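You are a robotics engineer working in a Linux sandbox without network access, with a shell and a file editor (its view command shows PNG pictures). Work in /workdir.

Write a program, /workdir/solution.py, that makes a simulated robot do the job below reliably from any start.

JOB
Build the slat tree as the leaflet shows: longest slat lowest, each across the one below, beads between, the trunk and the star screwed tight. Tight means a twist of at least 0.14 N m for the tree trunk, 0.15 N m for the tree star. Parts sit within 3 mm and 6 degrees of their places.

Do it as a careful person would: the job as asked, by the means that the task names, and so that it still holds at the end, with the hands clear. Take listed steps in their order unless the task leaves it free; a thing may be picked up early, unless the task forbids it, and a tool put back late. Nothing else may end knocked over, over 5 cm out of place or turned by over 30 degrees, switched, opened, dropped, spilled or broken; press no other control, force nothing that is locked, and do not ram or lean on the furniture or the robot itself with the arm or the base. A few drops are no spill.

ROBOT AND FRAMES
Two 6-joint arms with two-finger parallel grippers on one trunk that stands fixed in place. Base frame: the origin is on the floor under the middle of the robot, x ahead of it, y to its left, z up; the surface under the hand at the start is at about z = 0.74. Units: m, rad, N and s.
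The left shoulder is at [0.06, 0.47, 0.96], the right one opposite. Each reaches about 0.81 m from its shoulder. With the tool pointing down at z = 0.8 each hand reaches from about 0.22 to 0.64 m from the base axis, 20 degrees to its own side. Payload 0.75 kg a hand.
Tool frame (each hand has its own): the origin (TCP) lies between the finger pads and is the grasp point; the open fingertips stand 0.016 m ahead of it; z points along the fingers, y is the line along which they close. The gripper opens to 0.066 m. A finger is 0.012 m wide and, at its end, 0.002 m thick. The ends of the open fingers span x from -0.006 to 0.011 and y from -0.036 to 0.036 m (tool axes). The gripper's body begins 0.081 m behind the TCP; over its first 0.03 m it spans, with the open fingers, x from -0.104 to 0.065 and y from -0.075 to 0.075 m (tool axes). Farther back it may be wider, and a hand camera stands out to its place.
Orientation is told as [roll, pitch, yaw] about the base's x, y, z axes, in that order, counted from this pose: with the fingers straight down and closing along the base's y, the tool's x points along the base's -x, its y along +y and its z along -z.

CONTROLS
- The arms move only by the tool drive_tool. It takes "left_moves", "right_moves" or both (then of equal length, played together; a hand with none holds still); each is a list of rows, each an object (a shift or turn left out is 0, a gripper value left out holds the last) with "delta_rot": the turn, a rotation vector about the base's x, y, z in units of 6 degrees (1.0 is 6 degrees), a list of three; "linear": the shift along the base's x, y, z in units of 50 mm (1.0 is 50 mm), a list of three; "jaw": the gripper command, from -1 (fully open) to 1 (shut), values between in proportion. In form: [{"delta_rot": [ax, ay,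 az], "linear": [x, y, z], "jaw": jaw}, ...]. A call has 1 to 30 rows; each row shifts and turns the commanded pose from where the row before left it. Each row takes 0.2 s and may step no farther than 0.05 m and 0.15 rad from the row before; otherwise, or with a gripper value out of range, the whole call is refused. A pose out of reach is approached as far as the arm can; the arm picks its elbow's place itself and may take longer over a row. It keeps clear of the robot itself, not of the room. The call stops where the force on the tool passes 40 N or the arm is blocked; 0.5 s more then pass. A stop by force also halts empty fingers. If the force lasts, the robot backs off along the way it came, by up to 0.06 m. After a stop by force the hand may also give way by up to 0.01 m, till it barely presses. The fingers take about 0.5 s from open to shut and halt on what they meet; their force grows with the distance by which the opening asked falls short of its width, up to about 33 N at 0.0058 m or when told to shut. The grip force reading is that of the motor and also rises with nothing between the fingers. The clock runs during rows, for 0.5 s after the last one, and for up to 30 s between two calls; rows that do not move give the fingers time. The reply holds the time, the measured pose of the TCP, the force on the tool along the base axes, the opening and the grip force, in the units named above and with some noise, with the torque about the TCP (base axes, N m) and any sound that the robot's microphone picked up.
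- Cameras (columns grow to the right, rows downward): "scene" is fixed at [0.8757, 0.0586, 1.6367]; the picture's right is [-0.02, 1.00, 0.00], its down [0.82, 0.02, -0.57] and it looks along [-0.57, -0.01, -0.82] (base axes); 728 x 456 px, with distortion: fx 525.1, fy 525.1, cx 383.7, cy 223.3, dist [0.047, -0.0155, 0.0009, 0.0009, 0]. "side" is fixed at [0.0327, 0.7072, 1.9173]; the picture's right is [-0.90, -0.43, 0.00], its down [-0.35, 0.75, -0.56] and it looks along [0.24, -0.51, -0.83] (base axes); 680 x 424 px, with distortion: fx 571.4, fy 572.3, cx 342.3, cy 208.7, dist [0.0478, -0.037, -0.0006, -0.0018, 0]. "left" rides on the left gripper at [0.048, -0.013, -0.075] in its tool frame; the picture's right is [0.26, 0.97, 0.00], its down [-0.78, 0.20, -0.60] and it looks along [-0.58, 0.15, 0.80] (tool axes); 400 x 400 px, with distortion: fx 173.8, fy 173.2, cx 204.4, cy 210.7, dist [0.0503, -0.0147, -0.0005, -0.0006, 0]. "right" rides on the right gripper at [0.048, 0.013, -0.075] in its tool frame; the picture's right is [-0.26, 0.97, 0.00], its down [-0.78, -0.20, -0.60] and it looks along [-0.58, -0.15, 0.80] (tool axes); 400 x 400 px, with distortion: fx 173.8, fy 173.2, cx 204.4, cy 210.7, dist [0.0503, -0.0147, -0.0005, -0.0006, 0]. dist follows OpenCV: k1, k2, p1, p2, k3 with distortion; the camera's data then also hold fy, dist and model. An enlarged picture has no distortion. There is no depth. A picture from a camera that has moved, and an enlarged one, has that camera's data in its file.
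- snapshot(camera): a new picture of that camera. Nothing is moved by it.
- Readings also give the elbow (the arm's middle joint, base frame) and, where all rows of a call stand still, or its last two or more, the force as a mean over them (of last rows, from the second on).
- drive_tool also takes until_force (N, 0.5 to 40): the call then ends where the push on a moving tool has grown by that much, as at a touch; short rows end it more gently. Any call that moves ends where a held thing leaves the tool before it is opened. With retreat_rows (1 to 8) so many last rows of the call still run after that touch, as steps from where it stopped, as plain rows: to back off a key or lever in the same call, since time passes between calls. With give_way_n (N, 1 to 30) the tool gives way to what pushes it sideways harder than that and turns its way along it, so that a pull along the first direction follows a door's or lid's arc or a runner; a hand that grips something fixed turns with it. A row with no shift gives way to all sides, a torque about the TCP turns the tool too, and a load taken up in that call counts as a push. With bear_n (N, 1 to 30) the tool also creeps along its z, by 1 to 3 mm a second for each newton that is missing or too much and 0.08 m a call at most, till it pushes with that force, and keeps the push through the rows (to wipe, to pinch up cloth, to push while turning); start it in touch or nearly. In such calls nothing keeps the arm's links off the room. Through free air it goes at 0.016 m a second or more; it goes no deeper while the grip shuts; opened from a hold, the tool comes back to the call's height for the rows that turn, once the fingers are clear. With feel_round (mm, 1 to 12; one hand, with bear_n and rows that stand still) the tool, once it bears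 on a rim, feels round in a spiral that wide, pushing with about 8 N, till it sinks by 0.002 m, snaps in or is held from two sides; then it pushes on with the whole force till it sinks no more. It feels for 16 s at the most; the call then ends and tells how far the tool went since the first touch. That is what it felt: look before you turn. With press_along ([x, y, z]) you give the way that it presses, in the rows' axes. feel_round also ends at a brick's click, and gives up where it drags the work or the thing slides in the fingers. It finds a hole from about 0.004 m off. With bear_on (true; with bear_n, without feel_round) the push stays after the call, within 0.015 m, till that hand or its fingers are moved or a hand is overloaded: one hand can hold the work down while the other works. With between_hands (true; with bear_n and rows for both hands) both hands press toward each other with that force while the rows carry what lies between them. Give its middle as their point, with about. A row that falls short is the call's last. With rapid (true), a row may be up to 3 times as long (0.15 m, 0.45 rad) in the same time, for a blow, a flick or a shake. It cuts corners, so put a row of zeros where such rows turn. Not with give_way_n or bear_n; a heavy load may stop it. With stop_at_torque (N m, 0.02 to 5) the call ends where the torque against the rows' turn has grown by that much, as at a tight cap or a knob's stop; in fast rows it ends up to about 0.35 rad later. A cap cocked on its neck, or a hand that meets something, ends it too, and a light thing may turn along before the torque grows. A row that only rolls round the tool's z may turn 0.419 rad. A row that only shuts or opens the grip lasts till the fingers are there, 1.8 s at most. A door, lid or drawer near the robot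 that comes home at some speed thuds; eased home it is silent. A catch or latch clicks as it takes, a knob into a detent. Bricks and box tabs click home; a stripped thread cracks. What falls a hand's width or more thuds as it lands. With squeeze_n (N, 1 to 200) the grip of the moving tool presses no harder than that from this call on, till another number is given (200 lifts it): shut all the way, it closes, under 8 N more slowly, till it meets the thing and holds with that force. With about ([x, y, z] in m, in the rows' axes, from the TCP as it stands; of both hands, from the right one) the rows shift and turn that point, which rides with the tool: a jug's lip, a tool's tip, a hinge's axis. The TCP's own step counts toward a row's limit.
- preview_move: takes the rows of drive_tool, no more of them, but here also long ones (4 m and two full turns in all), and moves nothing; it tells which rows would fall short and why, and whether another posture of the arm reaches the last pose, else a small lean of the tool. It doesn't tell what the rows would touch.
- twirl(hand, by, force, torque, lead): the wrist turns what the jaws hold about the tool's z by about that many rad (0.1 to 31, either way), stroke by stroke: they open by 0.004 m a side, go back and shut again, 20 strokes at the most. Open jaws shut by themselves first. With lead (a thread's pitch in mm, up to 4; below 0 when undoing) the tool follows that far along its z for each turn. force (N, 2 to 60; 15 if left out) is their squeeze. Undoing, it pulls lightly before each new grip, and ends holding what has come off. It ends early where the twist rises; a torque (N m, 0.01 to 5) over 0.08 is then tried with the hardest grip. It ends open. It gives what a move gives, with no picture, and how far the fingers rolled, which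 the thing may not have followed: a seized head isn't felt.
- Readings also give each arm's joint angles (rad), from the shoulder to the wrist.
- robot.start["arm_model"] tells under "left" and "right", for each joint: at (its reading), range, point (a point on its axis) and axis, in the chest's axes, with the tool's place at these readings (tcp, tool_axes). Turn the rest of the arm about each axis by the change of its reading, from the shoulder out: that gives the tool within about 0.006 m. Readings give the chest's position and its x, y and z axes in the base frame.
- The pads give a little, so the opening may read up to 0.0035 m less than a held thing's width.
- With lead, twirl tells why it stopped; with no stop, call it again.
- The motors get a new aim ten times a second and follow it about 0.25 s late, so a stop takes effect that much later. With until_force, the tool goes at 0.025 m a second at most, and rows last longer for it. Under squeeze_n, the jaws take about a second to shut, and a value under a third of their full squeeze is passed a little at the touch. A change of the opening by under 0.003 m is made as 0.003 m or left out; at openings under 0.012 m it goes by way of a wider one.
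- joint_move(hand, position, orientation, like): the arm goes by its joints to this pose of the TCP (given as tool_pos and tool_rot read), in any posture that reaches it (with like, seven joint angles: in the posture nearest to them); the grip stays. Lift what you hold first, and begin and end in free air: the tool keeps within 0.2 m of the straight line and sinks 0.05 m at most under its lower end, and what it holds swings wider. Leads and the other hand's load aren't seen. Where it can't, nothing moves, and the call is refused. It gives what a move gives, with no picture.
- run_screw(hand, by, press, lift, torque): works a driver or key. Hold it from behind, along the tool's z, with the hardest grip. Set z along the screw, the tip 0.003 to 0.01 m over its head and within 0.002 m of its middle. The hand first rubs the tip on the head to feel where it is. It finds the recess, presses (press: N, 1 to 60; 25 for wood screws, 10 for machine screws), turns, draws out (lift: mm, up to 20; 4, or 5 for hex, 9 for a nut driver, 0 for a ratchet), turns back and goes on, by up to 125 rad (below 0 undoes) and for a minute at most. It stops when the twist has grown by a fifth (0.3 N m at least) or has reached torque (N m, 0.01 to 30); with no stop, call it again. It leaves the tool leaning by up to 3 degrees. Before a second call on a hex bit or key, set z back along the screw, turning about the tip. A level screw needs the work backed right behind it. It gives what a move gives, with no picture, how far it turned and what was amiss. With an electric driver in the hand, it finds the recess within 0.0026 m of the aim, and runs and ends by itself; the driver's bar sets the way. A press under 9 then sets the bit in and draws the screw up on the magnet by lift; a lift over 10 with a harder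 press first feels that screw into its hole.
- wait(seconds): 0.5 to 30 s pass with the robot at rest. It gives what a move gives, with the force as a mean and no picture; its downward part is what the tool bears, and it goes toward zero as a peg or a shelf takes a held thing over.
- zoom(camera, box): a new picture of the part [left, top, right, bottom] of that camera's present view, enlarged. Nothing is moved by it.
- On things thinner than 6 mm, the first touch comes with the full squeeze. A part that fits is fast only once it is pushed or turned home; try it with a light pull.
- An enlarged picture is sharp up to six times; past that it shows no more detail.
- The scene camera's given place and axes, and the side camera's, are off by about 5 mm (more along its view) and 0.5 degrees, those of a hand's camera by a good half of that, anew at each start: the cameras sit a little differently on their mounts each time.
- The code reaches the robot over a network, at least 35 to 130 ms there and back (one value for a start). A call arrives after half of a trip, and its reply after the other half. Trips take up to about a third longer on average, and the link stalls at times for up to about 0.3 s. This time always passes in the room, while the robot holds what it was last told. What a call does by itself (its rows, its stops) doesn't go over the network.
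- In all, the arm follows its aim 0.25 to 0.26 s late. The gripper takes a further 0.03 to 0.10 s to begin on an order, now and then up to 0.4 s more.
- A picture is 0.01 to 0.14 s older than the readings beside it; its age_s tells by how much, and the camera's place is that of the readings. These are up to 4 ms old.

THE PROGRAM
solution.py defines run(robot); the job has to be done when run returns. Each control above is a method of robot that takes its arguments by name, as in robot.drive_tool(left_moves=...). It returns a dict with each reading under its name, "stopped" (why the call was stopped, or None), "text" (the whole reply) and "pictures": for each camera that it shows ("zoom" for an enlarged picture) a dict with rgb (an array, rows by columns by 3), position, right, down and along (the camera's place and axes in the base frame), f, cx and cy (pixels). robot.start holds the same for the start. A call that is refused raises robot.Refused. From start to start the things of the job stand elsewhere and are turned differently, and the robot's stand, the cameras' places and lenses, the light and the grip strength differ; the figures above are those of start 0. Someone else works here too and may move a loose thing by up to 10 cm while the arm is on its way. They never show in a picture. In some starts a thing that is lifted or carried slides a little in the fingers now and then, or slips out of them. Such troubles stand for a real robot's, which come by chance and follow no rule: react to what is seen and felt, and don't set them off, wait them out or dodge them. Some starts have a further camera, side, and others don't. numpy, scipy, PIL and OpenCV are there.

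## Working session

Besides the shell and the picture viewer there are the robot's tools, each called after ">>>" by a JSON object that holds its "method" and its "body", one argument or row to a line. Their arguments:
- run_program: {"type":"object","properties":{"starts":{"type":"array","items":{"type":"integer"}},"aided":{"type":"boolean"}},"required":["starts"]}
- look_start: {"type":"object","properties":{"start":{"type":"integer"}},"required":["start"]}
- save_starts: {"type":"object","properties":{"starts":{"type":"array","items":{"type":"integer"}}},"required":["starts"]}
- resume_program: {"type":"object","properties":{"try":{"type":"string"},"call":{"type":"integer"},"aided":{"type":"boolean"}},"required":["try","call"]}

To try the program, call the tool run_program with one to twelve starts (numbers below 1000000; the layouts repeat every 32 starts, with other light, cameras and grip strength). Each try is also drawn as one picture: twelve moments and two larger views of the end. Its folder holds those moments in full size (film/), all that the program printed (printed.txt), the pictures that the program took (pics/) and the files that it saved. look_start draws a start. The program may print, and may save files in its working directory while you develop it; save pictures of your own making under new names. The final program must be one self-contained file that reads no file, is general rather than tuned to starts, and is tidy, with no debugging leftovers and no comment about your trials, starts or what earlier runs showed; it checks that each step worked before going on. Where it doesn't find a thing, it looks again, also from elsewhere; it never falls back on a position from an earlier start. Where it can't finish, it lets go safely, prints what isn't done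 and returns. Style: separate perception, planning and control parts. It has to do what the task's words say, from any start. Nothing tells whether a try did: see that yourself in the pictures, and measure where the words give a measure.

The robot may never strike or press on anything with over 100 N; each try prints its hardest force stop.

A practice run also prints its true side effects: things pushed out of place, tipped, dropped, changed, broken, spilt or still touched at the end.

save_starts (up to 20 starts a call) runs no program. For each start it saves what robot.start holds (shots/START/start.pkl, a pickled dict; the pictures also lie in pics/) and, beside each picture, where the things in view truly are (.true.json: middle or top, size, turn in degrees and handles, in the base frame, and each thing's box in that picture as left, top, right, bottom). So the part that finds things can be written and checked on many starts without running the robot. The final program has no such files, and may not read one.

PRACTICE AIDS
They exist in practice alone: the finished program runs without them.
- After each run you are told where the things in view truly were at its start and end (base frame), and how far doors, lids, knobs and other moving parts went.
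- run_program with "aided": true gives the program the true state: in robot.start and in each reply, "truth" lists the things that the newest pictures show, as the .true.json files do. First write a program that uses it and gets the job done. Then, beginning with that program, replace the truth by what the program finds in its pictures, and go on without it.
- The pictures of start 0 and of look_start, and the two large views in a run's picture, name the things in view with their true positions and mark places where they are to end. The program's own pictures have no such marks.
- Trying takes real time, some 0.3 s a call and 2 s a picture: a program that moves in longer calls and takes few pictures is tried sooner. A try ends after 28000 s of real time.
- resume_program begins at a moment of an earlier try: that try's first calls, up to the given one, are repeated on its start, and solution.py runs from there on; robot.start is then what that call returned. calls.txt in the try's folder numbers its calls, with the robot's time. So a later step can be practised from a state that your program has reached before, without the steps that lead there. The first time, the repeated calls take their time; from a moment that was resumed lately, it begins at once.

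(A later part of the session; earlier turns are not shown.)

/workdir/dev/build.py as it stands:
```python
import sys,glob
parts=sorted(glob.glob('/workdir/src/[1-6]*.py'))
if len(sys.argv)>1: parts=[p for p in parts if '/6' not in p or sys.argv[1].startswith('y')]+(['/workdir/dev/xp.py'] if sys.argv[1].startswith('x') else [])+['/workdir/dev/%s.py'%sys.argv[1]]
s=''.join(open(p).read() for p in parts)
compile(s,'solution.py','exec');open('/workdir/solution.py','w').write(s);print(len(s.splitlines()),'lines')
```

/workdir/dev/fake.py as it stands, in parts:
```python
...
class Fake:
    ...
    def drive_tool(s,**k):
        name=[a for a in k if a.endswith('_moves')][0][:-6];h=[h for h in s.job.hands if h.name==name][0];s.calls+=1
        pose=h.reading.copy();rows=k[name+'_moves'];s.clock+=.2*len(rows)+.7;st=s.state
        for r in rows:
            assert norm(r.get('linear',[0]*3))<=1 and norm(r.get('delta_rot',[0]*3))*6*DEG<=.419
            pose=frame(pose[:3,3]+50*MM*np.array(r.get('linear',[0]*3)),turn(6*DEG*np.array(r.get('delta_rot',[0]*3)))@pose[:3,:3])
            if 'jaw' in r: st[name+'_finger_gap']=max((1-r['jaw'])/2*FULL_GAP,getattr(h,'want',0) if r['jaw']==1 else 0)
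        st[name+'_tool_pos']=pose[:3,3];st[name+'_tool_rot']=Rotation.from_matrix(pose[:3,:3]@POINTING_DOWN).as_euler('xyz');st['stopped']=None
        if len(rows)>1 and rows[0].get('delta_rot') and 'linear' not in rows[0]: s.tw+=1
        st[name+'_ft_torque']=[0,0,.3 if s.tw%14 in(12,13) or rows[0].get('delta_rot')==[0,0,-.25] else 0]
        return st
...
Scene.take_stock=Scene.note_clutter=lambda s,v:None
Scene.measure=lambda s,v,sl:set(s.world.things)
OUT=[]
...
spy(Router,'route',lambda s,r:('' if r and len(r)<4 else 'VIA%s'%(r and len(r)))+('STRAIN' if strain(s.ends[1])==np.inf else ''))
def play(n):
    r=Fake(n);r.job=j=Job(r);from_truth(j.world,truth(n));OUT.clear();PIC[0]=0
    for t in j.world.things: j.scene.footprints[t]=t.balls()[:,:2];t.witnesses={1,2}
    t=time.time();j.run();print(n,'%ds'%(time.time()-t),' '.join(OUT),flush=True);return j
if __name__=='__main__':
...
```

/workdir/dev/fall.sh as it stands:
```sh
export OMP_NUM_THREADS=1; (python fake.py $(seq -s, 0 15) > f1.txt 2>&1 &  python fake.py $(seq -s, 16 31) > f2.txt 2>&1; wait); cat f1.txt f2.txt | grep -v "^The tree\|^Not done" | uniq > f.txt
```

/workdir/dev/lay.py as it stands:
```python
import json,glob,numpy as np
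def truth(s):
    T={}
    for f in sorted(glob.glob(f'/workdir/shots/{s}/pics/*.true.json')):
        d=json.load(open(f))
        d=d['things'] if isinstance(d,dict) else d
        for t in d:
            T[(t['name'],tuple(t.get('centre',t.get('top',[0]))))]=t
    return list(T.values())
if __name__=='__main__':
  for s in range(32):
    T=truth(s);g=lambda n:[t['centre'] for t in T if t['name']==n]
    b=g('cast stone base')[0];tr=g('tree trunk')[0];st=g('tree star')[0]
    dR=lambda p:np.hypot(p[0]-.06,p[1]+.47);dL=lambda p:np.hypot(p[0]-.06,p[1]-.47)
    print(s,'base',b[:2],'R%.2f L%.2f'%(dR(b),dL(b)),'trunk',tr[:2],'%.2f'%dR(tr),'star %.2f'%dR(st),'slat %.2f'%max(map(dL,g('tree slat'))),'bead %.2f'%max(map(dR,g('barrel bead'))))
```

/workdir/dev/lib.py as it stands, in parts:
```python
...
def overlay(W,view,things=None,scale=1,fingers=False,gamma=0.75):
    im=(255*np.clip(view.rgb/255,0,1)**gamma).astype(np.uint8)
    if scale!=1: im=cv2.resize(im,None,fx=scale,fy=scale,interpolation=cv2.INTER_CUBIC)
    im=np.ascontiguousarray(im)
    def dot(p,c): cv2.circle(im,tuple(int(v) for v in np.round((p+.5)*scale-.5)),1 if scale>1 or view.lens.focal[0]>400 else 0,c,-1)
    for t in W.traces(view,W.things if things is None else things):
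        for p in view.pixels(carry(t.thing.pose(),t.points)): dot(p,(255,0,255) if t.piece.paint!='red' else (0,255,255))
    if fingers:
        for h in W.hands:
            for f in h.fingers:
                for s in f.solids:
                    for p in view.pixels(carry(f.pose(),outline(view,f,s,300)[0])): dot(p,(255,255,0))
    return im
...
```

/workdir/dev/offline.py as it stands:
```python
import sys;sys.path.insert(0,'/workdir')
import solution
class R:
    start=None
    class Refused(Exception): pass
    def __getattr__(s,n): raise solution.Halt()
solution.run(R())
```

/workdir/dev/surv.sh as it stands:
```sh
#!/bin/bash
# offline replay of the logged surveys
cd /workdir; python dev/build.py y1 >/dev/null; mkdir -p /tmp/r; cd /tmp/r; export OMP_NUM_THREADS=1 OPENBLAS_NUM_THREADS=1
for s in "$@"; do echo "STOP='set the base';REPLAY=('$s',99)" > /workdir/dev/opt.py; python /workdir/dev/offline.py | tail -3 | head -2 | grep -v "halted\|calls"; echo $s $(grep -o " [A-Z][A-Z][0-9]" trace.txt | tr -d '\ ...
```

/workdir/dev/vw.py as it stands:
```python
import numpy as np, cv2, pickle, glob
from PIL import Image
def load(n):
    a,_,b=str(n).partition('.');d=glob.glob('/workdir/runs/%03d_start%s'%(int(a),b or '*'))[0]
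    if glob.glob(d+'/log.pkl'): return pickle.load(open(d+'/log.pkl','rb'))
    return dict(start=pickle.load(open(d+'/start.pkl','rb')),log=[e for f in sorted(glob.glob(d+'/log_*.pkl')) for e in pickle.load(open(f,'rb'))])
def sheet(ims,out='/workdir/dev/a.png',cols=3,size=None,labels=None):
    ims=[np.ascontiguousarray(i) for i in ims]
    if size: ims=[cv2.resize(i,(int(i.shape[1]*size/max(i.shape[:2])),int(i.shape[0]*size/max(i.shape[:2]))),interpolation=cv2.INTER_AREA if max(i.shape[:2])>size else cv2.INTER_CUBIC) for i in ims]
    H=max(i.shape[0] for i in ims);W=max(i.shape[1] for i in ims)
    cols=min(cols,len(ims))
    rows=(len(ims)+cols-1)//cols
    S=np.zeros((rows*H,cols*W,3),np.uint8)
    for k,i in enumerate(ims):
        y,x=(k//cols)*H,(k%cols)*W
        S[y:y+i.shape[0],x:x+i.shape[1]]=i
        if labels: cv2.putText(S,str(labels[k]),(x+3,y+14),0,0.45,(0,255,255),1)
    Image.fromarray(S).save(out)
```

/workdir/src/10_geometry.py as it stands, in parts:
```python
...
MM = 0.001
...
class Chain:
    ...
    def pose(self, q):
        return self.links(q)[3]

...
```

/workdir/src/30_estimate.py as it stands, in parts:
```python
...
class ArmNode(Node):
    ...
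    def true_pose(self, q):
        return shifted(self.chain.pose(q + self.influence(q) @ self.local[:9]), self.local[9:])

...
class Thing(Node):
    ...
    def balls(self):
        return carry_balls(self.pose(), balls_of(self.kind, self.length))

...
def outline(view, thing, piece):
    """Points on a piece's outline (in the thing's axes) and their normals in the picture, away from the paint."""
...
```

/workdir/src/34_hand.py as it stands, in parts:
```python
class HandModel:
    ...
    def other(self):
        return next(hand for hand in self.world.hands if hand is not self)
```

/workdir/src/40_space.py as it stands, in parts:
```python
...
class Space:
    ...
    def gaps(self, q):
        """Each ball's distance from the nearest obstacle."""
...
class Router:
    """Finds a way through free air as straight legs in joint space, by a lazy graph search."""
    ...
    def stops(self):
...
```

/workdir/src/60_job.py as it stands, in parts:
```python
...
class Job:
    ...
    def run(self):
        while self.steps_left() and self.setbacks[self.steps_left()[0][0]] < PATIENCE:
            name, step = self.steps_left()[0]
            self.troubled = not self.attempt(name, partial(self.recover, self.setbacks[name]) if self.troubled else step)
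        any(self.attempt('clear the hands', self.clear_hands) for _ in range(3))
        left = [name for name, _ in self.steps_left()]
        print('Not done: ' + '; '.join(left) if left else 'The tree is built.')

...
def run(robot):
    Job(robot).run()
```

```bash
cd /workdir/dev; python - <<'E'
s=open('fake.py').read()
s=s.replace("Scene.measure=lambda s,v,sl:set(s.world.things)","Scene.measure=lambda s,v,*w:dict.fromkeys(s.world.things,1)\nScene.watch=lambda s,*w:dict.fromkeys(s.world.things,1)\nScene.adopt=lambda s,*a,**k:None")
s=s.replace("st[name+'_ft_torque']=[0,0,.3","st[name+'_ft_torque']=[0,0,.3")
s=s.replace("t=time.time();j.run()","j.attempt=partial(att,j);t=time.time();j.run()")
s=s.replace("def play(n):","""def att(j,name,step):
    try: step();return True
    except Setback as e: OUT.append('[[%s: %s]]'%(name,e));j.setbacks[name]+=3;return False
def play(n):""")
open('fake.py','w').write(s)
s=open('lib.py').read().replace("outline(view,f,s,300)","outline(view,f,s)");open('lib.py','w').write(s)
E
OMP_NUM_THREADS=1 timeout 500 python fake.py 0,1
```

```text
The tree is built.
0 7s beR0 (0.41,-0.19) baR15 (0.34,-0.04) trR25 hold[l -24 56] col[63 56 36] 190L25 beR0 165L35 beL25 140L-25 beR0 115L35 beR0 90L25 beR-15 65L-35 stR0 hold[l -15 56]
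The tree is built.
1 9s beR0 (0.39,-0.18) beR0 (0.43,-0.16) baL25 (0.32,-0.03) trR15 hold[l -20 56] col[63 56 36] 190L25 beR0 165L-35 beR0 140L15~ beR0 115L-35 beR0~ 90L-15 beR15 65L-35 stR0 hold[l -24 56]
```

```bash
cd /workdir/dev; bash fall.sh; cat f.txt | cut -c1-260
```

```text
0 8s beR0 (0.41,-0.19) baR15 (0.34,-0.04) trR25 hold[l -24 56] col[63 56 36] 190L25 beR0 165L35 beL25 140L-25 beR0 115L35 beR0 90L25 beR-15 65L-35 stR0 hold[l -15 56]
1 9s beR0 (0.39,-0.18) beR0 (0.43,-0.16) baL25 (0.32,-0.03) trR15 hold[l -20 56] col[63 56 36] 190L25 beR0 165L-35 beR0 140L15~ beR0 115L-35 beR0~ 90L-15 beR15 65L-35 stR0 hold[l -24 56]
2 8s beR-25 (0.27,-0.18) baR0 (0.34,-0.04) trR0 hold[l -24 56] col[63 56 36] 190L25 beR0 165L-35 beR15 [[thread slat 3: the slat is out of reach]] [[thread slat 3: the slat is out of reach]] [[thread slat 3: the slat is out of reach]]
3 11s beR0 (0.27,0.05) beR0 (0.31,0.03) beR0 (0.49,-0.17) baL25 (0.35,-0.10) trR25 hold[l -32 56] col[63 56 36] 190L43 beR15 165L50~ beR0 140L43 beR15 115L50 beR0~ 90L43 beR15 65L50 stR0 hold[l -12 56]
4 8s beR0 (0.46,-0.14) trR25 hold[l -15 56] col[63 56 36] 190L25 beR0 165L25 beR0 140L-15 beR0 115L-25 beR0 90L15 beR15 65L-25 stR0 hold[l -20 56]
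5 12s beR0 (0.29,0.05) beR0 (0.37,0.03) beR0 (0.43,-0.01) beR-15 (0.27,0.09) baL15 (0.33,-0.08) trR25 hold[l -28 56] col[63 56 36] 190L35 beR0 165L-35 beL25 140L-35~ beL25 115L43 beR15 90L-35 beR15 65L43 stR0 hold[l -12 56]
6 10s beL0 (0.35,0.13) beR-15 (0.31,-0.21) beR0 (0.27,-0.19) baL15 (0.33,-0.04) trR0 hold[l -23 56] col[72 52 36] 190L25 beR0 165L-35 beR0 140L25-20~ beR0~ 115L-35 beR0 90L25 beL25 65L-35 stR0 hold[l -15 56]
7 7s baL15 (0.35,-0.05) trR35 hold[l -28 56] col[63 56 36] 190L25 beR0 165L43~ beR0 140L-25 beR0 115L35~ beR0 90L25 beR43 65L43 stR0 hold[l -20 56]
8 8s beR0 (0.29,-0.20) baL15 (0.37,-0.06) trR25 hold[l -28 56] col[63 56 36] 190L35 beR0 165L35 beR15 140R15~ beR0 115L43 beR0 90L-35 beR0~ 65L-35 stR0 hold[l -12 56]
9 12s beR0 (0.29,0.04) beR0 (0.49,-0.18) beR0 (0.29,0.00) beR0 (0.29,-0.18) baL25 (0.37,-0.09) trR35 hold[l -31 56] col[63 56 36] 190L-35+38 beR0 165L43-20 beR15 140L43 beR-15 115L50 beR15 90L43 beR15 65L50 stR0~ hold[l -12 56]
10 10s beL0 (0.35,0.10) beR15 (0.49,-0.16) beR0 (0.45,-0.20) baL25 (0.37,-0.06) trR35 hold[l -28 56] col[63 56 36] 190L35 beR0 165L35-20 beR0 140L-35 beR25 115L43 beR0 90L-35 beR15 65L43 stR0~ hold[l -12 56]
11 8s baR0 (0.34,-0.04) trR15 hold[l -23 56] col[63 56 36] 190L25 beR0 165L35 beR0 140R15 beR0 115L35 beR0 90L15 beR0 65L25 stR0 hold[l -15 56]
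12 8s baL15 (0.34,-0.04) trR25 hold[l -23 56] col[63 56 36] 190L25 beR0 165L35 beR0 140L25 beR0 115L35 beR15 90L25 beR0 65L35 stR0~ hold[l -15 56]
13 12s beL0 (0.35,0.11) beR0 (0.47,-0.17) beR0 (0.43,-0.21) baL15 (0.36,-0.06) trR35 hold[l -28 56] col[63 56 36] 190L35 beR0 165L35-20 beR0 140L35 beR15 115L50 beR0~ 90L-35 beR25 65L43 stR0 hold[l -15 56]
14 10s baR15 (0.34,-0.04) trR0 hold[l -24 56] col[63 56 36] 190L25 beR0 165L-35 beR0 140L25~ beR0 115L43 beR0 90L25 beR0 65L43 stR0 hold[l -24 56]
15 9s beR0 (0.37,-0.22) beR0 (0.47,-0.14) baL25 (0.35,-0.05) trR25 hold[l -28 56] col[63 56 36] 190L25 beR0 165L35~ beR0 140L25 beL43 115L43 beR0~ 90L25 beR0~ 65L-35 stR0 hold[l -20 56]
16 9s beR0 (0.42,-0.16) beR0 (0.38,-0.18) baL15 (0.32,-0.03) trR25 hold[l -20 56] col[63 56 36] 190L25 beR0 165L-35 beR0 140L15 beR0 115L-35 beR0~ 90L15 beR15 65L25 stR0 hold[l -24 56]
17 10s beR-15 (0.27,-0.21) beR-15 (0.33,-0.23) baR15 (0.34,-0.04) trR0 hold[l -24 56] col[63 56 36] 190L25 beR0 165L35 beR0 140L-35~ beR0 115L43 beR0 90L-25 beR0 65L-35 stR0 hold[l -24 56]
18 10s beL-15 (0.27,0.12) beR0 (0.39,-0.18) beR-25 (0.27,-0.18) baL0 (0.32,-0.03) trR25 hold[l -20 56] col[63 56 36] 190L25 beR15 165L-35 beR0 140L15~ beR0 115L-35 beL15 90L15 beR0~ 65L-35 stR0~ hold[l -23 56]
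19 9s beR-25 (0.27,-0.19) beR0 (0.37,-0.21) baR0 (0.34,-0.04) trR15 hold[l -23 56] col[63 56 36] 190L25 beR0 165L35 beR0 140L-35~ beR0 115L-35 beR0 90L-25 beR-15 65L-35 stR0 hold[l -15 56]
20 10s beR0 (0.27,-0.19) beR0 (0.39,-0.19) baR15 (0.33,-0.03) trR15 hold[l -20 56] col[63 56 36] 190L25 beR0 165L35 beR0 140L15 beR0 115L-25 beR15 90L15 beR-15 65L-35 stR0 hold[l -20 56]
21 9s beR0 (0.37,-0.20) beR0 (0.47,-0.14) baR0 (0.34,-0.04) trR0 hold[l -23 56] col[63 56 36] 190L25 beR0 165L35 beR0 140L-35~ beR0 115L-35 beR15 90L25 beR15 65L43 stR0 hold[l -23 56]
22 10s beR-25 (0.27,-0.18) beR0 (0.35,-0.20) beR0 (0.39,-0.20) baL0 (0.32,-0.03) trR15 hold[l -20 56] col[63 56 36] 190L25 beR0 165L-35 beR0 140L-15~ beR0 115L-25 beR0~ 90L15 beR0~ 65L-35 stR0 hold[l -23 56]
23 10s beR0 (0.29,-0.20) beR0 (0.47,-0.20) baL25 (0.37,-0.06) trR25 hold[l -28 56] col[63 56 36] 190L35 beR0 165L43 beR0 140L50-20~ beL25 115L43 beR0~ 90L-35 beR15 65L-35 stR0 hold[l -12 56]
24 9s beR0 (0.46,-0.13) baL15 (0.34,-0.04) trR43 hold[l -23 56] col[63 56 36] 190L25 beR0 165L35 beR0 140L-25 beR0 115L43 beR0 90L25 beR15 65L-35 stR35 (0.50,-0.13) stR0 hold[l -23 56]
25 9s beR0 (0.48,-0.12) baR15 (0.34,-0.04) trR43 hold[l -23 56] col[63 56 36] 190L25 beR0 165L43-20~ beR0 140L25 beR0 115L43 beR0 90L25 beR15 65L43 stR50 (0.50,-0.14) stR0 hold[l -23 56]
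26 8s baL15 (0.36,-0.05) trR43 hold[l -28 56] col[63 56 36] 190L25 beR0 165L50~ beR0 140L-25 beR0 115L50 beR0 90L25 beR0 65L43~ stR50~ (0.50,-0.13) stR0 hold[l -20 56]
27 11s beR0 (0.46,-0.15) beR0 (0.40,-0.19) baR15 (0.34,-0.04) trR43 hold[l -24 56] col[63 56 36] 190L25 beR0 165L35~ beL25 140L-25 beR0 115L35 beR0~ 90L-25 beR15 65L-35 stR25 (0.48,-0.13) stR0 hold[l -15 56]
28 9s baR0 (0.35,-0.05) trR0 hold[l -28 56] col[63 56 36] 190L25 beR0 165L43~ beR0 140R0 VIANone VIANone [[thread slat 3: the right hand has no free way]] VIANone VIANone [[thread slat 3: the right hand has no free way]] VIANone beR0 115L50 beR0 90L25 beR-15 6
29 9s beR0 (0.30,-0.20) baL15 (0.32,-0.03) trR25 hold[l -20 56] col[63 56 36] 190L25 beR0 165L-35 beR0 140L15 beR0 115L35 beR0 90L15 beR0~ 65L-35 stR0~ hold[l -24 56]
30 8s baR0 (0.34,-0.04) trR0 hold[l -24 56] col[63 56 36] 190L25 beR0 165L35 beR35 140R43 beR0 115L-35 beR0 90L-25 beR-15 65L35 stR0 hold[l -24 56]
31 11s beR15 (0.56,-0.18) baL35 (0.40,-0.09) trR43 hold[l -32 56] col[63 56 36] 190L43-20 beR25 165L43-38~ beR15 140L50 beR0 115L50 beR0 90L50 beR0 65L50 stR43~ (0.56,-0.22) stR0 hold[l -7 56]
```

```bash
cd /workdir; timeout 570 bash dev/surv.sh 22.36 22.37 22.38 22.39 22.40 22.41 22.42 22.43 22.44 21.47 21.48 21.55
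```

```text
22.36 28 52 = holder(3,4) base(3,4) slat115(3,3) slat165(3,3) bead(3,3) bead(3,3) bead(3,3) bead(3,4) star(3,4) trunk(3,4) slat65(3,3) slat190(3,3) slat90(3,4) slat140(3,4) bead(3,4)
22.37 BE3 28 55 = holder(3,4) base(3,4) slat165(3,3) slat115(3,3) slat65(3,3) slat190(3,3) slat90(3,3) slat140(3,4) bead(3,4) bead(3,4) bead(3,4) bead(3,4) bead(3,4) star(3,4) trunk(3,4)
22.38 BE5 28 51 = holder(3,4) base(3,4) slat65(3,3) slat165(3,3) slat115(3,3) slat140(3,4) slat190(3,3) slat90(3,4) bead(3,4) bead(3,3) bead(3,4) bead(3,4) bead(3,4) trunk(3,4) star(3,4)
22.39 SL4 SL0 BE2 28 54 = holder(3,4) base(3,4) slat165(3,2) slat115(3,4) slat65(3,2) slat190(3,2) slat90(3,3) slat140(3,3) bead(3,4) bead(3,4) bead(3,4) bead(3,4) bead(3,4) star(3,4) trunk(3,3)
22.40 BE0 BE5 SL5 28 53 = holder(3,4) base(3,4) slat165(3,4) slat115(3,3) slat65(3,3) slat140(3,4) slat90(2,3) slat190(3,3) bead(3,4) bead(3,3) bead(3,3) bead(3,4) bead(3,4) star(3,4) trunk(3,4)
22.41 SL5 SL5 BE5 SL5 28 53 = holder(3,4) base(3,4) slat165(3,3) slat115(3,3) slat65(3,3) slat190(3,3) slat90(2,3) slat140(3,3) bead(3,3) bead(3,4) bead(3,4) bead(3,4) bead(3,4) star(3,4) trunk(3,4)
22.42 ST5 HO3 28 54 = holder(3,4) base(3,4) slat65(3,3) slat90(3,3) slat140(3,4) slat190(3,3) slat165(3,3) slat115(3,3) bead(3,4) bead(3,4) bead(3,3) bead(3,4) bead(3,4) star(3,4) trunk(3,4)
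22.43 SL5 SL5 28 52 = holder(3,4) base(3,4) slat140(3,4) bead(3,4) bead(3,4) bead(3,4) bead(3,3) bead(3,3) star(3,4) trunk(3,4) slat165(3,4) slat115(3,4) slat65(3,4) slat190(3,4) slat90(3,4)
22.44 BE5 SL5 28 52 = holder(3,4) base(3,4) slat90(3,3) slat140(3,4) slat115(3,3) slat190(3,3) slat165(3,3) bead(3,3) bead(3,4) bead(3,4) bead(3,4) star(3,3) trunk(3,4) slat65(3,3) bead(3,4)
21.47 28 51 = holder(3,4) base(3,4) slat165(3,3) slat115(3,3) slat65(3,3) slat190(3,3) slat140(3,3) slat90(3,3) bead(3,4) bead(3,4) bead(3,3) bead(3,3) bead(3,3) star(3,4) trunk(3,4)
21.48 HO3 BA5 SL5 SL5 28 54 = base(3,4) slat165(3,3) slat65(3,3) slat115(3,3) slat190(3,3) slat90(3,3) slat140(3,3) bead(3,3) bead(3,4) bead(3,4) bead(3,3) bead(3,4) holder(3,4) star(3,4) trunk(3,4)
21.55 SL5 SL5 BA5 BA5 27 50 -- live from here
```

```bash
cd /workdir/dev; cat > t28.py <<'E'
from fake import *
g=Router.route
def route(s):
    r=g(s)
    if r is None:
        h=s.hand
        print(h.name,'room',s.room,'from',h.pose()[:3,3],s.ends[0],'to',h.arm.true_pose(s.ends[1])[:3,3],s.ends[1])
        for q in s.ends:
            gp=s.space.gaps(q);k=np.argsort(gp)[:4];print(k,gp[k]/MM,s.space.body.balls(q)[k]/MM, s.space.first_load)
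        print('stops',len(s.stops()),'other',h.other().pose()[:3,3])
    return r
Router.route=route
play(28)
E
OMP_NUM_THREADS=1 python t28.py 2>&1 | head -30; grep "^28" f.txt
```

```text
right room 0.018000000000000002 from [0.28 0.05 0.78] [ 1.16 -0.41  0.76  0.    1.21 -0.32] to [ 0.35 -0.02  1.  ] [ 1.   -0.69  0.53  0.    1.73 -1.59]
[63 70 69 68] [-1. -1. -1. -1.] [[282.    46.   763.    12.  ]
 [285.67  87.98 763.    12.  ]
 [284.2   71.19 763.    12.  ]
 [282.73  54.4  763.    12.  ]] 63
[67 66 63 59] [30.17 30.61 32.28 37.  ] [[356.04 -27.85 990.3   12.  ]
 [370.35 -36.75 990.3   12.  ]
 [348.88 -23.4  990.3   12.  ]
 [345.52 -36.38 990.3    3.  ]] 63
stops 28 other [0.33 0.19 0.96]
The tree is built.
28 8s baR0 (0.35,-0.05) trR0 hold[l -28 56] col[63 56 36] 190L25 beR0 165L43~ beR0 140R0 VIANone beR0 115L50 beR0 90L25 beR-15 65L43 stR0 hold[l -20 56]
28 9s baR0 (0.35,-0.05) trR0 hold[l -28 56] col[63 56 36] 190L25 beR0 165L43~ beR0 140R0 VIANone VIANone [[thread slat 3: the right hand has no free way]] VIANone VIANone [[thread slat 3: the right hand has no free way]] VIANone beR0 115L50 beR0 90L25 beR-15 65L43 stR0 hold[l -20 56]
```

```bash
cd /workdir; cat dev/opt.py; python dev/build.py y1; rm -rf runs/021_*/pics runs/022_*/pics runs/023*/pics
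```

```text
2616 lines
```

>>> {"method": "run_program", "body": {
  "starts": [37,39,40,42,43,44],
  "aided": true
}}

```text
start 37: the program ran to its end; ended at 1483 s after 875 calls; force stops 0; side effects: none; picture: runs/024_start37/film.png
truly, at the start (base frame, m): cast stone base middle [0.391, 0.109, 0.758], turned 140.0 degrees; tree slat middle [0.369, 0.332, 0.745], turned -94.0 degrees; barrel bead middle [0.271, 0.012, 0.747], turned 168.0 degrees; tree slat middle [0.526, 0.356, 0.745], turned -86.0 degrees; barrel bead middle [0.395, -0.025, 0.747], turned -154.0 degrees; tree slat middle [0.253, 0.225, 0.745], turned -85.0 degrees; barrel bead middle [0.3, -0.066, 0.747], turned 156.0 degrees; tree slat middle [0.471, 0.363, 0.745], turned -86.0 degrees; barrel bead middle [0.334, -0.005, 0.747], turned -21.0 degrees; tree slat middle [0.311, 0.305, 0.745], turned -97.0 degrees; barrel bead middle [0.242, -0.097, 0.747], turned -148.0 degrees; tree slat middle [0.434, 0.233, 0.745], turned -115.0 degrees; tree trunk middle [0.493, -0.06, 0.838], turned 167.0 degrees; tree star middle [0.476, -0.138, 0.781], turned -103.0 degrees; trunk holder middle [0.484, -0.099, 0.748], turned -103.0 degrees; ring quarter middle [0.381, -0.285, 0.749], turned -88.0 degrees
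truly, at the end (base frame, m): cast stone base middle [0.336, -0.084, 0.758], turned 126.0 degrees; tree slat middle [0.337, -0.085, 0.805], turned 152.0 degrees; barrel bead middle [0.337, -0.085, 0.818], turned 167.0 degrees; tree slat middle [0.337, -0.084, 0.831], turned 62.0 degrees; barrel bead middle [0.337, -0.085, 0.895], turned -178.0 degrees; tree slat middle [0.337, -0.084, 0.857], turned 153.0 degrees; barrel bead middle [0.337, -0.085, 0.844], turned 153.0 degrees; tree slat middle [0.337, -0.084, 0.882], turned -122.0 degrees; barrel bead middle [0.337, -0.084, 0.869], turned -23.0 degrees; tree slat middle [0.337, -0.084, 0.908], turned 147.0 degrees; barrel bead middle [0.337, -0.084, 0.921], turned 43.0 degrees; tree slat middle [0.337, -0.084, 0.934], turned 60.0 degrees; tree trunk middle [0.336, -0.084, 0.858], turned -171.0 degrees; tree star middle [0.336, -0.084, 0.973], turned -15.0 degrees; ring quarter middle [0.276, -0.285, 0.749], turned -92.0 degrees; ring quarter middle [0.381, -0.285, 0.749], turned -88.0 degrees
The tree is built.
calls 875 sim 1481 real 2297 cpu 93

start 39: the program ran to its end; ended at 1415 s after 886 calls; force stops 0; side effects: none; picture: runs/024_start39/film.png
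truly, at the start (base frame, m): cast stone base middle [0.439, 0.083, 0.758], turned -100.0 degrees; tree slat middle [0.466, 0.25, 0.745], turned -89.0 degrees; barrel bead middle [0.477, -0.071, 0.747], turned -161.0 degrees; tree slat middle [0.652, 0.226, 0.745], turned -92.0 degrees; barrel bead middle [0.613, -0.008, 0.747], turned -44.0 degrees; tree slat middle [0.339, 0.239, 0.745], turned -87.0 degrees; barrel bead middle [0.456, -0.148, 0.747], turned -42.0 degrees; tree slat middle [0.575, 0.128, 0.745], turned -113.0 degrees; barrel bead middle [0.47, -0.217, 0.747], turned 165.0 degrees; tree slat middle [0.395, 0.236, 0.745], turned 75.0 degrees; barrel bead middle [0.33, -0.204, 0.747], turned 92.0 degrees; tree slat middle [0.549, 0.238, 0.745], turned -84.0 degrees; tree trunk middle [0.61, -0.127, 0.838], turned 158.0 degrees; tree star middle [0.58, -0.201, 0.781], turned -112.0 degrees; trunk holder middle [0.595, -0.164, 0.748], turned -112.0 degrees; ring quarter middle [0.376, -0.385, 0.749], turned -92.0 degrees
truly, at the end (base frame, m): cast stone base middle [0.348, -0.053, 0.758], turned -123.0 degrees; tree slat middle [0.349, -0.052, 0.805], turned 150.0 degrees; barrel bead middle [0.348, -0.052, 0.818], turned 128.0 degrees; tree slat middle [0.348, -0.052, 0.831], turned -120.0 degrees; barrel bead middle [0.348, -0.053, 0.921], turned -44.0 degrees; tree slat middle [0.349, -0.053, 0.856], turned 149.0 degrees; barrel bead middle [0.348, -0.052, 0.844], turned -35.0 degrees; tree slat middle [0.348, -0.053, 0.882], turned -121.0 degrees; barrel bead middle [0.348, -0.053, 0.895], turned 156.0 degrees; tree slat middle [0.348, -0.053, 0.908], turned -32.0 degrees; barrel bead middle [0.348, -0.053, 0.869], turned 108.0 degrees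; tree slat middle [0.348, -0.053, 0.934], turned -120.0 degrees; tree trunk middle [0.348, -0.053, 0.858], turned -180.0 degrees; tree star middle [0.348, -0.053, 0.973], turned -33.0 degrees; ring quarter middle [0.376, -0.385, 0.749], turned -92.0 degrees; ring quarter middle [0.481, -0.385, 0.749], turned -88.0 degrees
To thread slat 6: the slat does not go over its pin
The tree is built.
calls 886 sim 1413 real 2416 cpu 101

start 40: the program ran to its end; ended at 1401 s after 872 calls; force stops 0; side effects: none; picture: runs/024_start40/film.png
truly, at the start (base frame, m): cast stone base middle [0.399, -0.002, 0.758], turned -12.0 degrees; tree slat middle [0.357, 0.207, 0.745], turned -86.0 degrees; barrel bead middle [0.298, -0.037, 0.747], turned -56.0 degrees; tree slat middle [0.554, 0.146, 0.745], turned -88.0 degrees; barrel bead middle [0.438, -0.162, 0.747], turned -169.0 degrees; tree slat middle [0.258, 0.109, 0.745], turned 89.0 degrees; barrel bead middle [0.41, -0.261, 0.747], turned 173.0 degrees; tree slat middle [0.487, 0.132, 0.745], turned -93.0 degrees; barrel bead middle [0.249, -0.199, 0.747], turned 159.0 degrees; tree slat middle [0.309, 0.2, 0.745], turned -87.0 degrees; barrel bead middle [0.397, -0.316, 0.747], turned -170.0 degrees; tree slat middle [0.427, 0.187, 0.745], turned -85.0 degrees; tree trunk middle [0.52, -0.07, 0.838], turned -175.0 degrees; tree star middle [0.527, -0.149, 0.781], turned -85.0 degrees; trunk holder middle [0.523, -0.109, 0.748], turned -85.0 degrees; leaflet middle [0.703, -0.021, 0.873], turned -86.0 degrees
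truly, at the end (base frame, m): cast stone base middle [0.375, -0.073, 0.758], turned -19.0 degrees; tree slat middle [0.375, -0.074, 0.805], turned 151.0 degrees; barrel bead middle [0.375, -0.074, 0.921], turned -80.0 degrees; tree slat middle [0.375, -0.074, 0.831], turned -119.0 degrees; barrel bead middle [0.375, -0.074, 0.818], turned 156.0 degrees; tree slat middle [0.375, -0.074, 0.856], turned -30.0 degrees; barrel bead middle [0.375, -0.074, 0.869], turned -153.0 degrees; tree slat middle [0.375, -0.074, 0.882], turned -119.0 degrees; barrel bead middle [0.376, -0.074, 0.844], turned 90.0 degrees; tree slat middle [0.375, -0.074, 0.908], turned 151.0 degrees; barrel bead middle [0.375, -0.074, 0.895], turned -147.0 degrees; tree slat middle [0.375, -0.073, 0.934], turned -118.0 degrees; tree trunk middle [0.375, -0.073, 0.858], turned -169.0 degrees; tree star middle [0.375, -0.073, 0.973], turned -19.0 degrees; ring quarter middle [0.276, -0.435, 0.749], turned -92.0 degrees; ring quarter middle [0.381, -0.435, 0.749], turned -88.0 degrees
The tree is built.
calls 872 sim 1397 real 2367 cpu 109

start 42: the program ran to its end; ended at 1772 s after 1061 calls; force stops 0; side effects: none; picture: runs/024_start42/film.png
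truly, at the start (base frame, m): cast stone base middle [0.564, 0.093, 0.758], turned 129.0 degrees; tree slat middle [0.476, 0.279, 0.745], turned -92.0 degrees; barrel bead middle [0.349, 0.026, 0.747], turned -180.0 degrees; tree slat middle [0.637, 0.3, 0.745], turned -92.0 degrees; barrel bead middle [0.47, -0.052, 0.747], turned -38.0 degrees; tree slat middle [0.351, 0.227, 0.745], turned -89.0 degrees; barrel bead middle [0.466, -0.097, 0.747], turned -165.0 degrees; tree slat middle [0.594, 0.246, 0.745], turned -91.0 degrees; barrel bead middle [0.386, -0.084, 0.747], turned -169.0 degrees; tree slat middle [0.418, 0.226, 0.745], turned -98.0 degrees; barrel bead middle [0.356, -0.224, 0.747], turned 35.0 degrees; tree slat middle [0.539, 0.259, 0.745], turned -74.0 degrees; tree trunk middle [0.545, -0.049, 0.838], turned -168.0 degrees; tree star middle [0.562, -0.127, 0.781], turned -78.0 degrees; trunk holder middle [0.554, -0.088, 0.748], turned -78.0 degrees; ring quarter middle [0.376, -0.335, 0.749], turned -92.0 degrees
truly, at the end (base frame, m): cast stone base middle [0.359, -0.091, 0.758], turned 102.0 degrees; tree slat middle [0.359, -0.091, 0.805], turned 157.0 degrees; barrel bead middle [0.359, -0.092, 0.895], turned -147.0 degrees; tree slat middle [0.359, -0.092, 0.831], turned -114.0 degrees; barrel bead middle [0.359, -0.092, 0.818], turned -56.0 degrees; tree slat middle [0.359, -0.092, 0.857], turned 156.0 degrees; barrel bead middle [0.359, -0.092, 0.87], turned 160.0 degrees; tree slat middle [0.359, -0.092, 0.882], turned -112.0 degrees; barrel bead middle [0.359, -0.091, 0.921], turned -157.0 degrees; tree slat middle [0.359, -0.092, 0.908], turned 156.0 degrees; barrel bead middle [0.359, -0.092, 0.844], turned 23.0 degrees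; tree slat middle [0.359, -0.091, 0.934], turned -111.0 degrees; tree trunk middle [0.359, -0.091, 0.858], turned -142.0 degrees; tree star middle [0.359, -0.091, 0.973], turned 155.0 degrees; ring quarter middle [0.376, -0.335, 0.749], turned -92.0 degrees; ring quarter middle [0.481, -0.336, 0.749], turned -88.0 degrees
To set the base within reach: the bead is not where it was
To thread slat 4: the slat does not go over its pin
To thread slat 4: the slat does not go over its pin
The tree is built.
calls 1061 sim 1768 real 2704 cpu 113

start 43: the program ran to its end; ended at 1666 s after 1035 calls; force stops 0; side effects: none; picture: runs/024_start43/film.png
truly, at the start (base frame, m): cast stone base middle [0.392, -0.035, 0.758], turned -121.0 degrees; tree slat middle [0.416, 0.15, 0.745], turned -89.0 degrees; barrel bead middle [0.393, -0.131, 0.747], turned 177.0 degrees; tree slat middle [0.588, 0.188, 0.745], turned -100.0 degrees; barrel bead middle [0.393, -0.183, 0.747], turned -165.0 degrees; tree slat middle [0.268, 0.096, 0.745], turned -89.0 degrees; barrel bead middle [0.297, -0.269, 0.747], turned -176.0 degrees; tree slat middle [0.522, 0.104, 0.745], turned -88.0 degrees; barrel bead middle [0.344, -0.2, 0.747], turned -3.0 degrees; tree slat middle [0.355, 0.096, 0.745], turned -80.0 degrees; barrel bead middle [0.36, -0.32, 0.747], turned 41.0 degrees; tree slat middle [0.47, 0.12, 0.745], turned -75.0 degrees; tree trunk middle [0.513, -0.197, 0.838], turned 170.0 degrees; tree star middle [0.5, -0.276, 0.781], turned -100.0 degrees; trunk holder middle [0.507, -0.237, 0.748], turned -100.0 degrees; ring quarter middle [0.326, -0.485, 0.749], turned -92.0 degrees
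truly, at the end (base frame, m): cast stone base middle [0.306, -0.091, 0.758], turned -173.0 degrees; tree slat middle [0.306, -0.091, 0.805], turned -95.0 degrees; barrel bead middle [0.306, -0.091, 0.818], turned 116.0 degrees; tree slat middle [0.306, -0.091, 0.831], turned 174.0 degrees; barrel bead middle [0.306, -0.091, 0.844], turned 175.0 degrees; tree slat middle [0.306, -0.091, 0.856], turned 85.0 degrees; barrel bead middle [0.306, -0.091, 0.895], turned 140.0 degrees; tree slat middle [0.306, -0.091, 0.882], turned 175.0 degrees; barrel bead middle [0.306, -0.091, 0.869], turned -71.0 degrees; tree slat middle [0.306, -0.091, 0.908], turned -97.0 degrees; barrel bead middle [0.306, -0.091, 0.921], turned 16.0 degrees; tree slat middle [0.306, -0.091, 0.934], turned 170.0 degrees; tree trunk middle [0.306, -0.091, 0.858], turned 142.0 degrees; tree star middle [0.306, -0.091, 0.973], turned -83.0 degrees; ring quarter middle [0.326, -0.485, 0.749], turned -92.0 degrees; trunk holder middle [0.506, -0.237, 0.748], turned -100.0 degrees
To thread slat 1: the slat is not where it was
To thread slat 3: the slat slipped out of the right hand
The tree is built.
calls 1035 sim 1659 real 2955 cpu 126

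start 44: the program ran to its end; ended at 1266 s after 806 calls; force stops 0; side effects: none; picture: runs/024_start44/film.png
truly, at the start (base frame, m): cast stone base middle [0.401, 0.001, 0.758], turned 18.0 degrees; tree slat middle [0.469, 0.202, 0.745], turned -86.0 degrees; barrel bead middle [0.401, -0.154, 0.747], turned -156.0 degrees; tree slat middle [0.636, 0.201, 0.745], turned -86.0 degrees; barrel bead middle [0.442, -0.113, 0.747], turned -179.0 degrees; tree slat middle [0.316, 0.177, 0.745], turned -86.0 degrees; barrel bead middle [0.515, -0.087, 0.747], turned 180.0 degrees; tree slat middle [0.572, 0.206, 0.745], turned -87.0 degrees; barrel bead middle [0.48, -0.165, 0.747], turned 169.0 degrees; tree slat middle [0.367, 0.141, 0.745], turned -95.0 degrees; barrel bead middle [0.351, -0.16, 0.747], turned -52.0 degrees; tree slat middle [0.522, 0.216, 0.745], turned -88.0 degrees; tree trunk middle [0.555, -0.165, 0.838], turned -146.0 degrees; tree star middle [0.599, -0.231, 0.781], turned -56.0 degrees
truly, at the end (base frame, m): cast stone base middle [0.342, -0.038, 0.758], turned 13.0 degrees; tree slat middle [0.342, -0.038, 0.805], turned 152.0 degrees; barrel bead middle [0.343, -0.037, 0.869], turned -164.0 degrees; tree slat middle [0.342, -0.038, 0.831], turned -117.0 degrees; barrel bead middle [0.343, -0.037, 0.844], turned -171.0 degrees; tree slat middle [0.343, -0.037, 0.857], turned 154.0 degrees; barrel bead middle [0.343, -0.037, 0.895], turned -146.0 degrees; tree slat middle [0.343, -0.037, 0.882], turned -117.0 degrees; barrel bead middle [0.343, -0.038, 0.921], turned 164.0 degrees; tree slat middle [0.343, -0.038, 0.908], turned -27.0 degrees; barrel bead middle [0.342, -0.038, 0.818], turned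 -40.0 degrees; tree slat middle [0.343, -0.038, 0.934], turned -117.0 degrees; tree trunk middle [0.342, -0.038, 0.858], turned -131.0 degrees; tree star middle [0.342, -0.038, 0.973], turned -11.0 degrees; ring quarter middle [0.376, -0.435, 0.749], turned -92.0 degrees
CRASH
To look round: SVD did not converge
The tree is built.
calls 806 sim 1262 real 1972 cpu 84
```

```bash
cd /workdir; rm -rf runs/024_*/pics; grep -n "measure_slats\|square\|check_\|SETBACK\|CRASH\|!!" runs/024_start37/trace.txt | cut -c1-170; echo; grep -A22 CRASH runs/024_start44/trace.txt | cut -c1-200 | head -40
```

```text
267: 415   719  square 2
344: 502   861  square 4
423: 581   986  square 6
491: 660  1103  square 8
557: 739  1224  square 10
558: 739  1224  check_slats
563: 742  1224   measure_slats [-0.3 -5.9 -0.5 -0.4 -0.1]
564: 742  1224  square 4
573: 756  1255   measure_slats [-0.1 -0.8  3.2  3.3  2.7]
662: 857  1450   !! stopped in row 19 (right hand): the torque grew by the amount asked; the commanded pose is now the measured one []
670: 863  1460  check_tree
673: 872  1481   check_slats 0.0873
678: 875  1481    measure_slats [-0.  -0.9  3.9  4.4  1.6]

   8    10  CRASH ock(view)
    ~~~~~~~~~~~~~~~~~~~~~^^^^^^
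  File "solution.py", line 2568, in f
    r=g(self,view,*a)
  File "solution.py", line 1172, in take_stock
    sightings = self.study(view)
  File "solution.py", line 2561, in study
    t0=time.process_time();b=view.camera.pose();S=g0(self,view);d=inverse(b)@view.camera.pose();record(view,S)
                                                  ~~^^^^^^^^^^^
  File "solution.py", line 1128, in study
    return self.world.update(view, self.world.things)
           ~~~~~~~~~~~~~~~~~^^^^^^^^^^^^^^^^^^^^^^^^^
  File "solution.py", line 2588, in update
    S=g1(self,view,things)
  File "solution.py", line 884, in update
    covariance, found = self.fit(view, things, self.search(view, things))
                                               ~~~~~~~~~~~^^^^^^^^^^^^^^
  File "solution.py", line 814, in search
    _, sizes, directions = np.linalg.svd(modes, full_matrices=False)
                           ~~~~~~~~~~~~~^^^^^^^^^^^^^^^^^^^^^^^^^^^^
    u, s, vh = gufunc(a, signature=signature)
               ~~~~~~^^^^^^^^^^^^^^^^^^^^^^^^
```

```bash
cd /workdir; for s in 39 40 42 43 44; do echo == $s; grep -n "measure_slats\|SETBACK\|!!\|enter (False\|enter (np.False\|line_up (False" runs/024_start$s/trace.txt | cut -c1-170; done; cat dev/ev.py; cat dev/sl.py
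```

```text
== 39
56:  89   146    line_up (False, '[ 0.5  1.9 -0. ]')
384: 478   796    enter (np.False_, '[ 3.3  2.5 -0.6]')
545: 657  1052    enter (np.False_, '[ 0.8  2.4 -0.2]')
568: 675  1072    enter (np.False_, '[-1.6 -4.   0.3]')
590: 692  1091    enter (np.False_, '[ 0.3  3.5 -0.2]')
613: 712  1115    enter (np.False_, '[ 1.6 -0.7  0.9]')
614: 713  1117    SETBACK the slat does not go over its pin
666: 768  1195   measure_slats [-0.1  1.1  0.3  0.6  0.8]
673: 772  1195   measure_slats [-0.2  0.9  0.2  0.3  0.1]
762: 869  1383   !! stopped in row 22 (right hand): the torque grew by the amount asked; the commanded pose is now the measured one []
778: 886  1413    measure_slats [-0.   1.   0.7  2.  -0.7]
== 40
373: 488   813    line_up (False, '[-1.4  1.6 -2.5]')
567: 678  1086    enter (np.False_, '[ 2.3  1.3 -0.1]')
597: 696  1107    enter (np.False_, '[ 2.4  1.  -0.1]')
624: 716  1130    enter (np.False_, '[ 1.5 -0.5 -1.4]')
666: 753  1181   measure_slats [-0.8  0.7 -0.6 -1.3 -0.5]
672: 756  1181   measure_slats [-0.2  0.9 -0.6 -1.4 -0.2]
758: 854  1367   !! stopped in row 20 (right hand): the torque grew by the amount asked; the commanded pose is now the measured one []
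777: 872  1397    measure_slats [-0.4  0.9 -0.1  0.2 -1.2]
== 42
26:  33    65    SETBACK the bead is not where it was
370: 502   899    enter (np.False_, '[ 2.6 -6.1 -0.2]')
466: 607  1055    enter (np.False_, '[1.9 4.1 0.6]')
487: 622  1072    enter (np.False_, '[-1.   3.4 -5. ]')
507: 639  1094    enter (np.False_, '[4.2 6.  1.5]')
520: 650  1108    line_up (False, '[-1.1  1.  -0.4]')
521: 650  1108    SETBACK the slat does not go over its pin
564: 683  1154    enter (np.False_, '[3.9 0.8 0.3]')
577: 694  1168    line_up (False, '[-1.1  1.4 -3.4]')
587: 705  1182    line_up (False, '[ 0.8 -1.  -1.7]')
600: 716  1197    line_up (False, '[-0.4  1.3  0.5]')
601: 716  1197    SETBACK the slat does not go over its pin
792: 943  1530   measure_slats [ 1.4  1.3 -0.8  0.6  0.8]
876:1044  1739   !! stopped in row 20 (right hand): the torque grew by the amount asked; the commanded pose is now the measured one []
894:1061  1768    measure_slats [ 1.3  1.2 -0.7  1.2 -2.8]
== 43
64:  91   139    line_up (False, '[ 0.7  1.4 -0.4]')
73: 104   155    line_up (False, '[1.5 2.  0.7]')
85: 115   168    line_up (False, '[-2.5 -2.6 -6.6]')
190: 239   441    SETBACK the slat is not where it was
226: 287   500    enter (np.False_, '[ 0.2 -1.2 -3. ]')
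308: 389   645    enter (np.False_, '[-1.6 -3.4  0.7]')
377: 472   770    !! stopped in row 11 (right hand): the held thing left the tool; the commanded pose is now the measured one ['heard: thud']
378: 472   770    SETBACK the slat slipped out of the right hand
573: 704  1115   measure_slats [ 0.8 -0.4 -1.2 -2.1]
638: 777  1212    enter (np.False_, '[ 5.9 10.7 -0.9]')
662: 795  1235    enter (np.False_, '[7.  6.9 0.2]')
693: 820  1263   measure_slats [ 1.   0.1 -0.8 -1.7  1.1]
951:1035  1659    measure_slats [1.2 0.3 0.1 1.6 4.8]
== 44
101: 104   147    line_up (False, '[-1.5 -1.8 -3.1]')
394: 510   815   measure_slats [-0.3 -0.7 -0.1]
425: 544   857    enter (np.False_, '[ 0.8  0.5 -1.2]')
548: 686  1040   measure_slats [-0.6 -1.  -0.4 -1.2  0.1]
636: 788  1234   !! stopped in row 18 (right hand): the torque grew by the amount asked; the commanded pose is now the measured one []
654: 806  1262    measure_slats [-0.5 -1.2 -0.5 -1.1 -1.3]
"""Moves of things on the table that no hand is near (from the truth)."""
from lib import *
def key(t): return t['name'].split()[-1]+('%d'%round(t['size'][0]*1000) if 'slat' in t['name'] else '')
def events(run):
    D=load(run);last={};lastn={};out=[];beads=[]
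    for e in D['log']:
        if e['kind']!='pic' or not e['truth']: continue
        for t in e['truth']:
            k=key(t)+str(t.get('id',''));c=np.array(t['centre'])
            if k in('leaflet','quarter'): continue
            if k=='bead':
                if c[2]<.755 and not any(norm(c-b)<.008 for b in beads):
                    if len(beads)>=5: out.append('%d bead new at %s t%d'%(e['n'],c[:2],t['tilt']))
                    beads.append(c)
                continue
            if k in last and norm(c-last[k])>.012 and abs(c[2]-last[k][2])<.003 and c[2]<.86 and not (k in('trunk',) or 'slat' in k and c[2]>.76):
                out.append('%d-%d %s %s -> %s'%(lastn[k],e['n'],k,last[k][:2],c[:2]))
            last[k]=c;lastn[k]=e['n']
    print(run,'; '.join(out))
np.set_printoptions(precision=3)
for r in sys.argv[1:]: events(r)
"""Truth minus estimate of each carried part, per carry: worst errors."""
from lib import *
NM={'slat':'tree slat','bead':'barrel bead','base':'cast stone base','trunk':'tree trunk','star':'tree star'}
MID={'slat':.0054,'bead':.0074,'base':.0183,'trunk':.093,'star':.0335}
np.set_printoptions(precision=0)
def scan(run,lim):
    D=load(run);off=np.zeros(3);cur={};out=[]
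    for e in D['log']:
        if e['kind']!='pic' or not e['truth'] or 'things' not in e: continue
        errs=[];held=[]
        for k,L,p in e['things']:
            if k not in NM: continue
            c=carry(p,(0,0,MID[k]));T=[t for t in e['truth'] if t['name']==NM[k] and (k!='slat' or abs(t['size'][0]-L)<.003)]
            if not T: continue
            t=min(T,key=lambda t:norm(t['centre']-c));d=t['centre']-c
            h=[(tp,g) for tp,g in e['tools'] if g<HOLDS[k][1]+.002 and g>.003 and norm(carry(tp,(0,0,PAD))-c)<(.07 if k in('trunk','slat') else .02)]
            if h and e['tag'] in('pick','thread','set_down') and (p[2,3]>.745 and norm(d)<.05): held.append((k,L,p,t,d,h[0][0]))
            elif k in('base','slat','bead') and norm(d)<.012: errs.append(d)
        if errs: off=np.median(errs,0)
        for k,L,p,t,d,tp in held:
            key=k+('%d'%round(L*1000) if L else '');dd=(d-off)*1000
            if norm(dd)>lim or abs(t['tilt']-slant(p)/DEG)>4: out.append('%d %s %s t%d/%d'%(e['n'],key,dd,t['tilt'],slant(p)/DEG))
    last=None;s=''
    for o in out:
        n,k=o.split()[:2]
        if last and k==last[1] and int(n)-int(last[0])<25 and last[2]>=2: last=(n,k,last[2]+1);continue
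        s+=o+'; ';last=(n,k,last[2]+1 if last and k==last[1] and int(n)-int(last[0])<25 else 1)
    print(run,s)
for r in sys.argv[1:]: scan(r,3.2)
```

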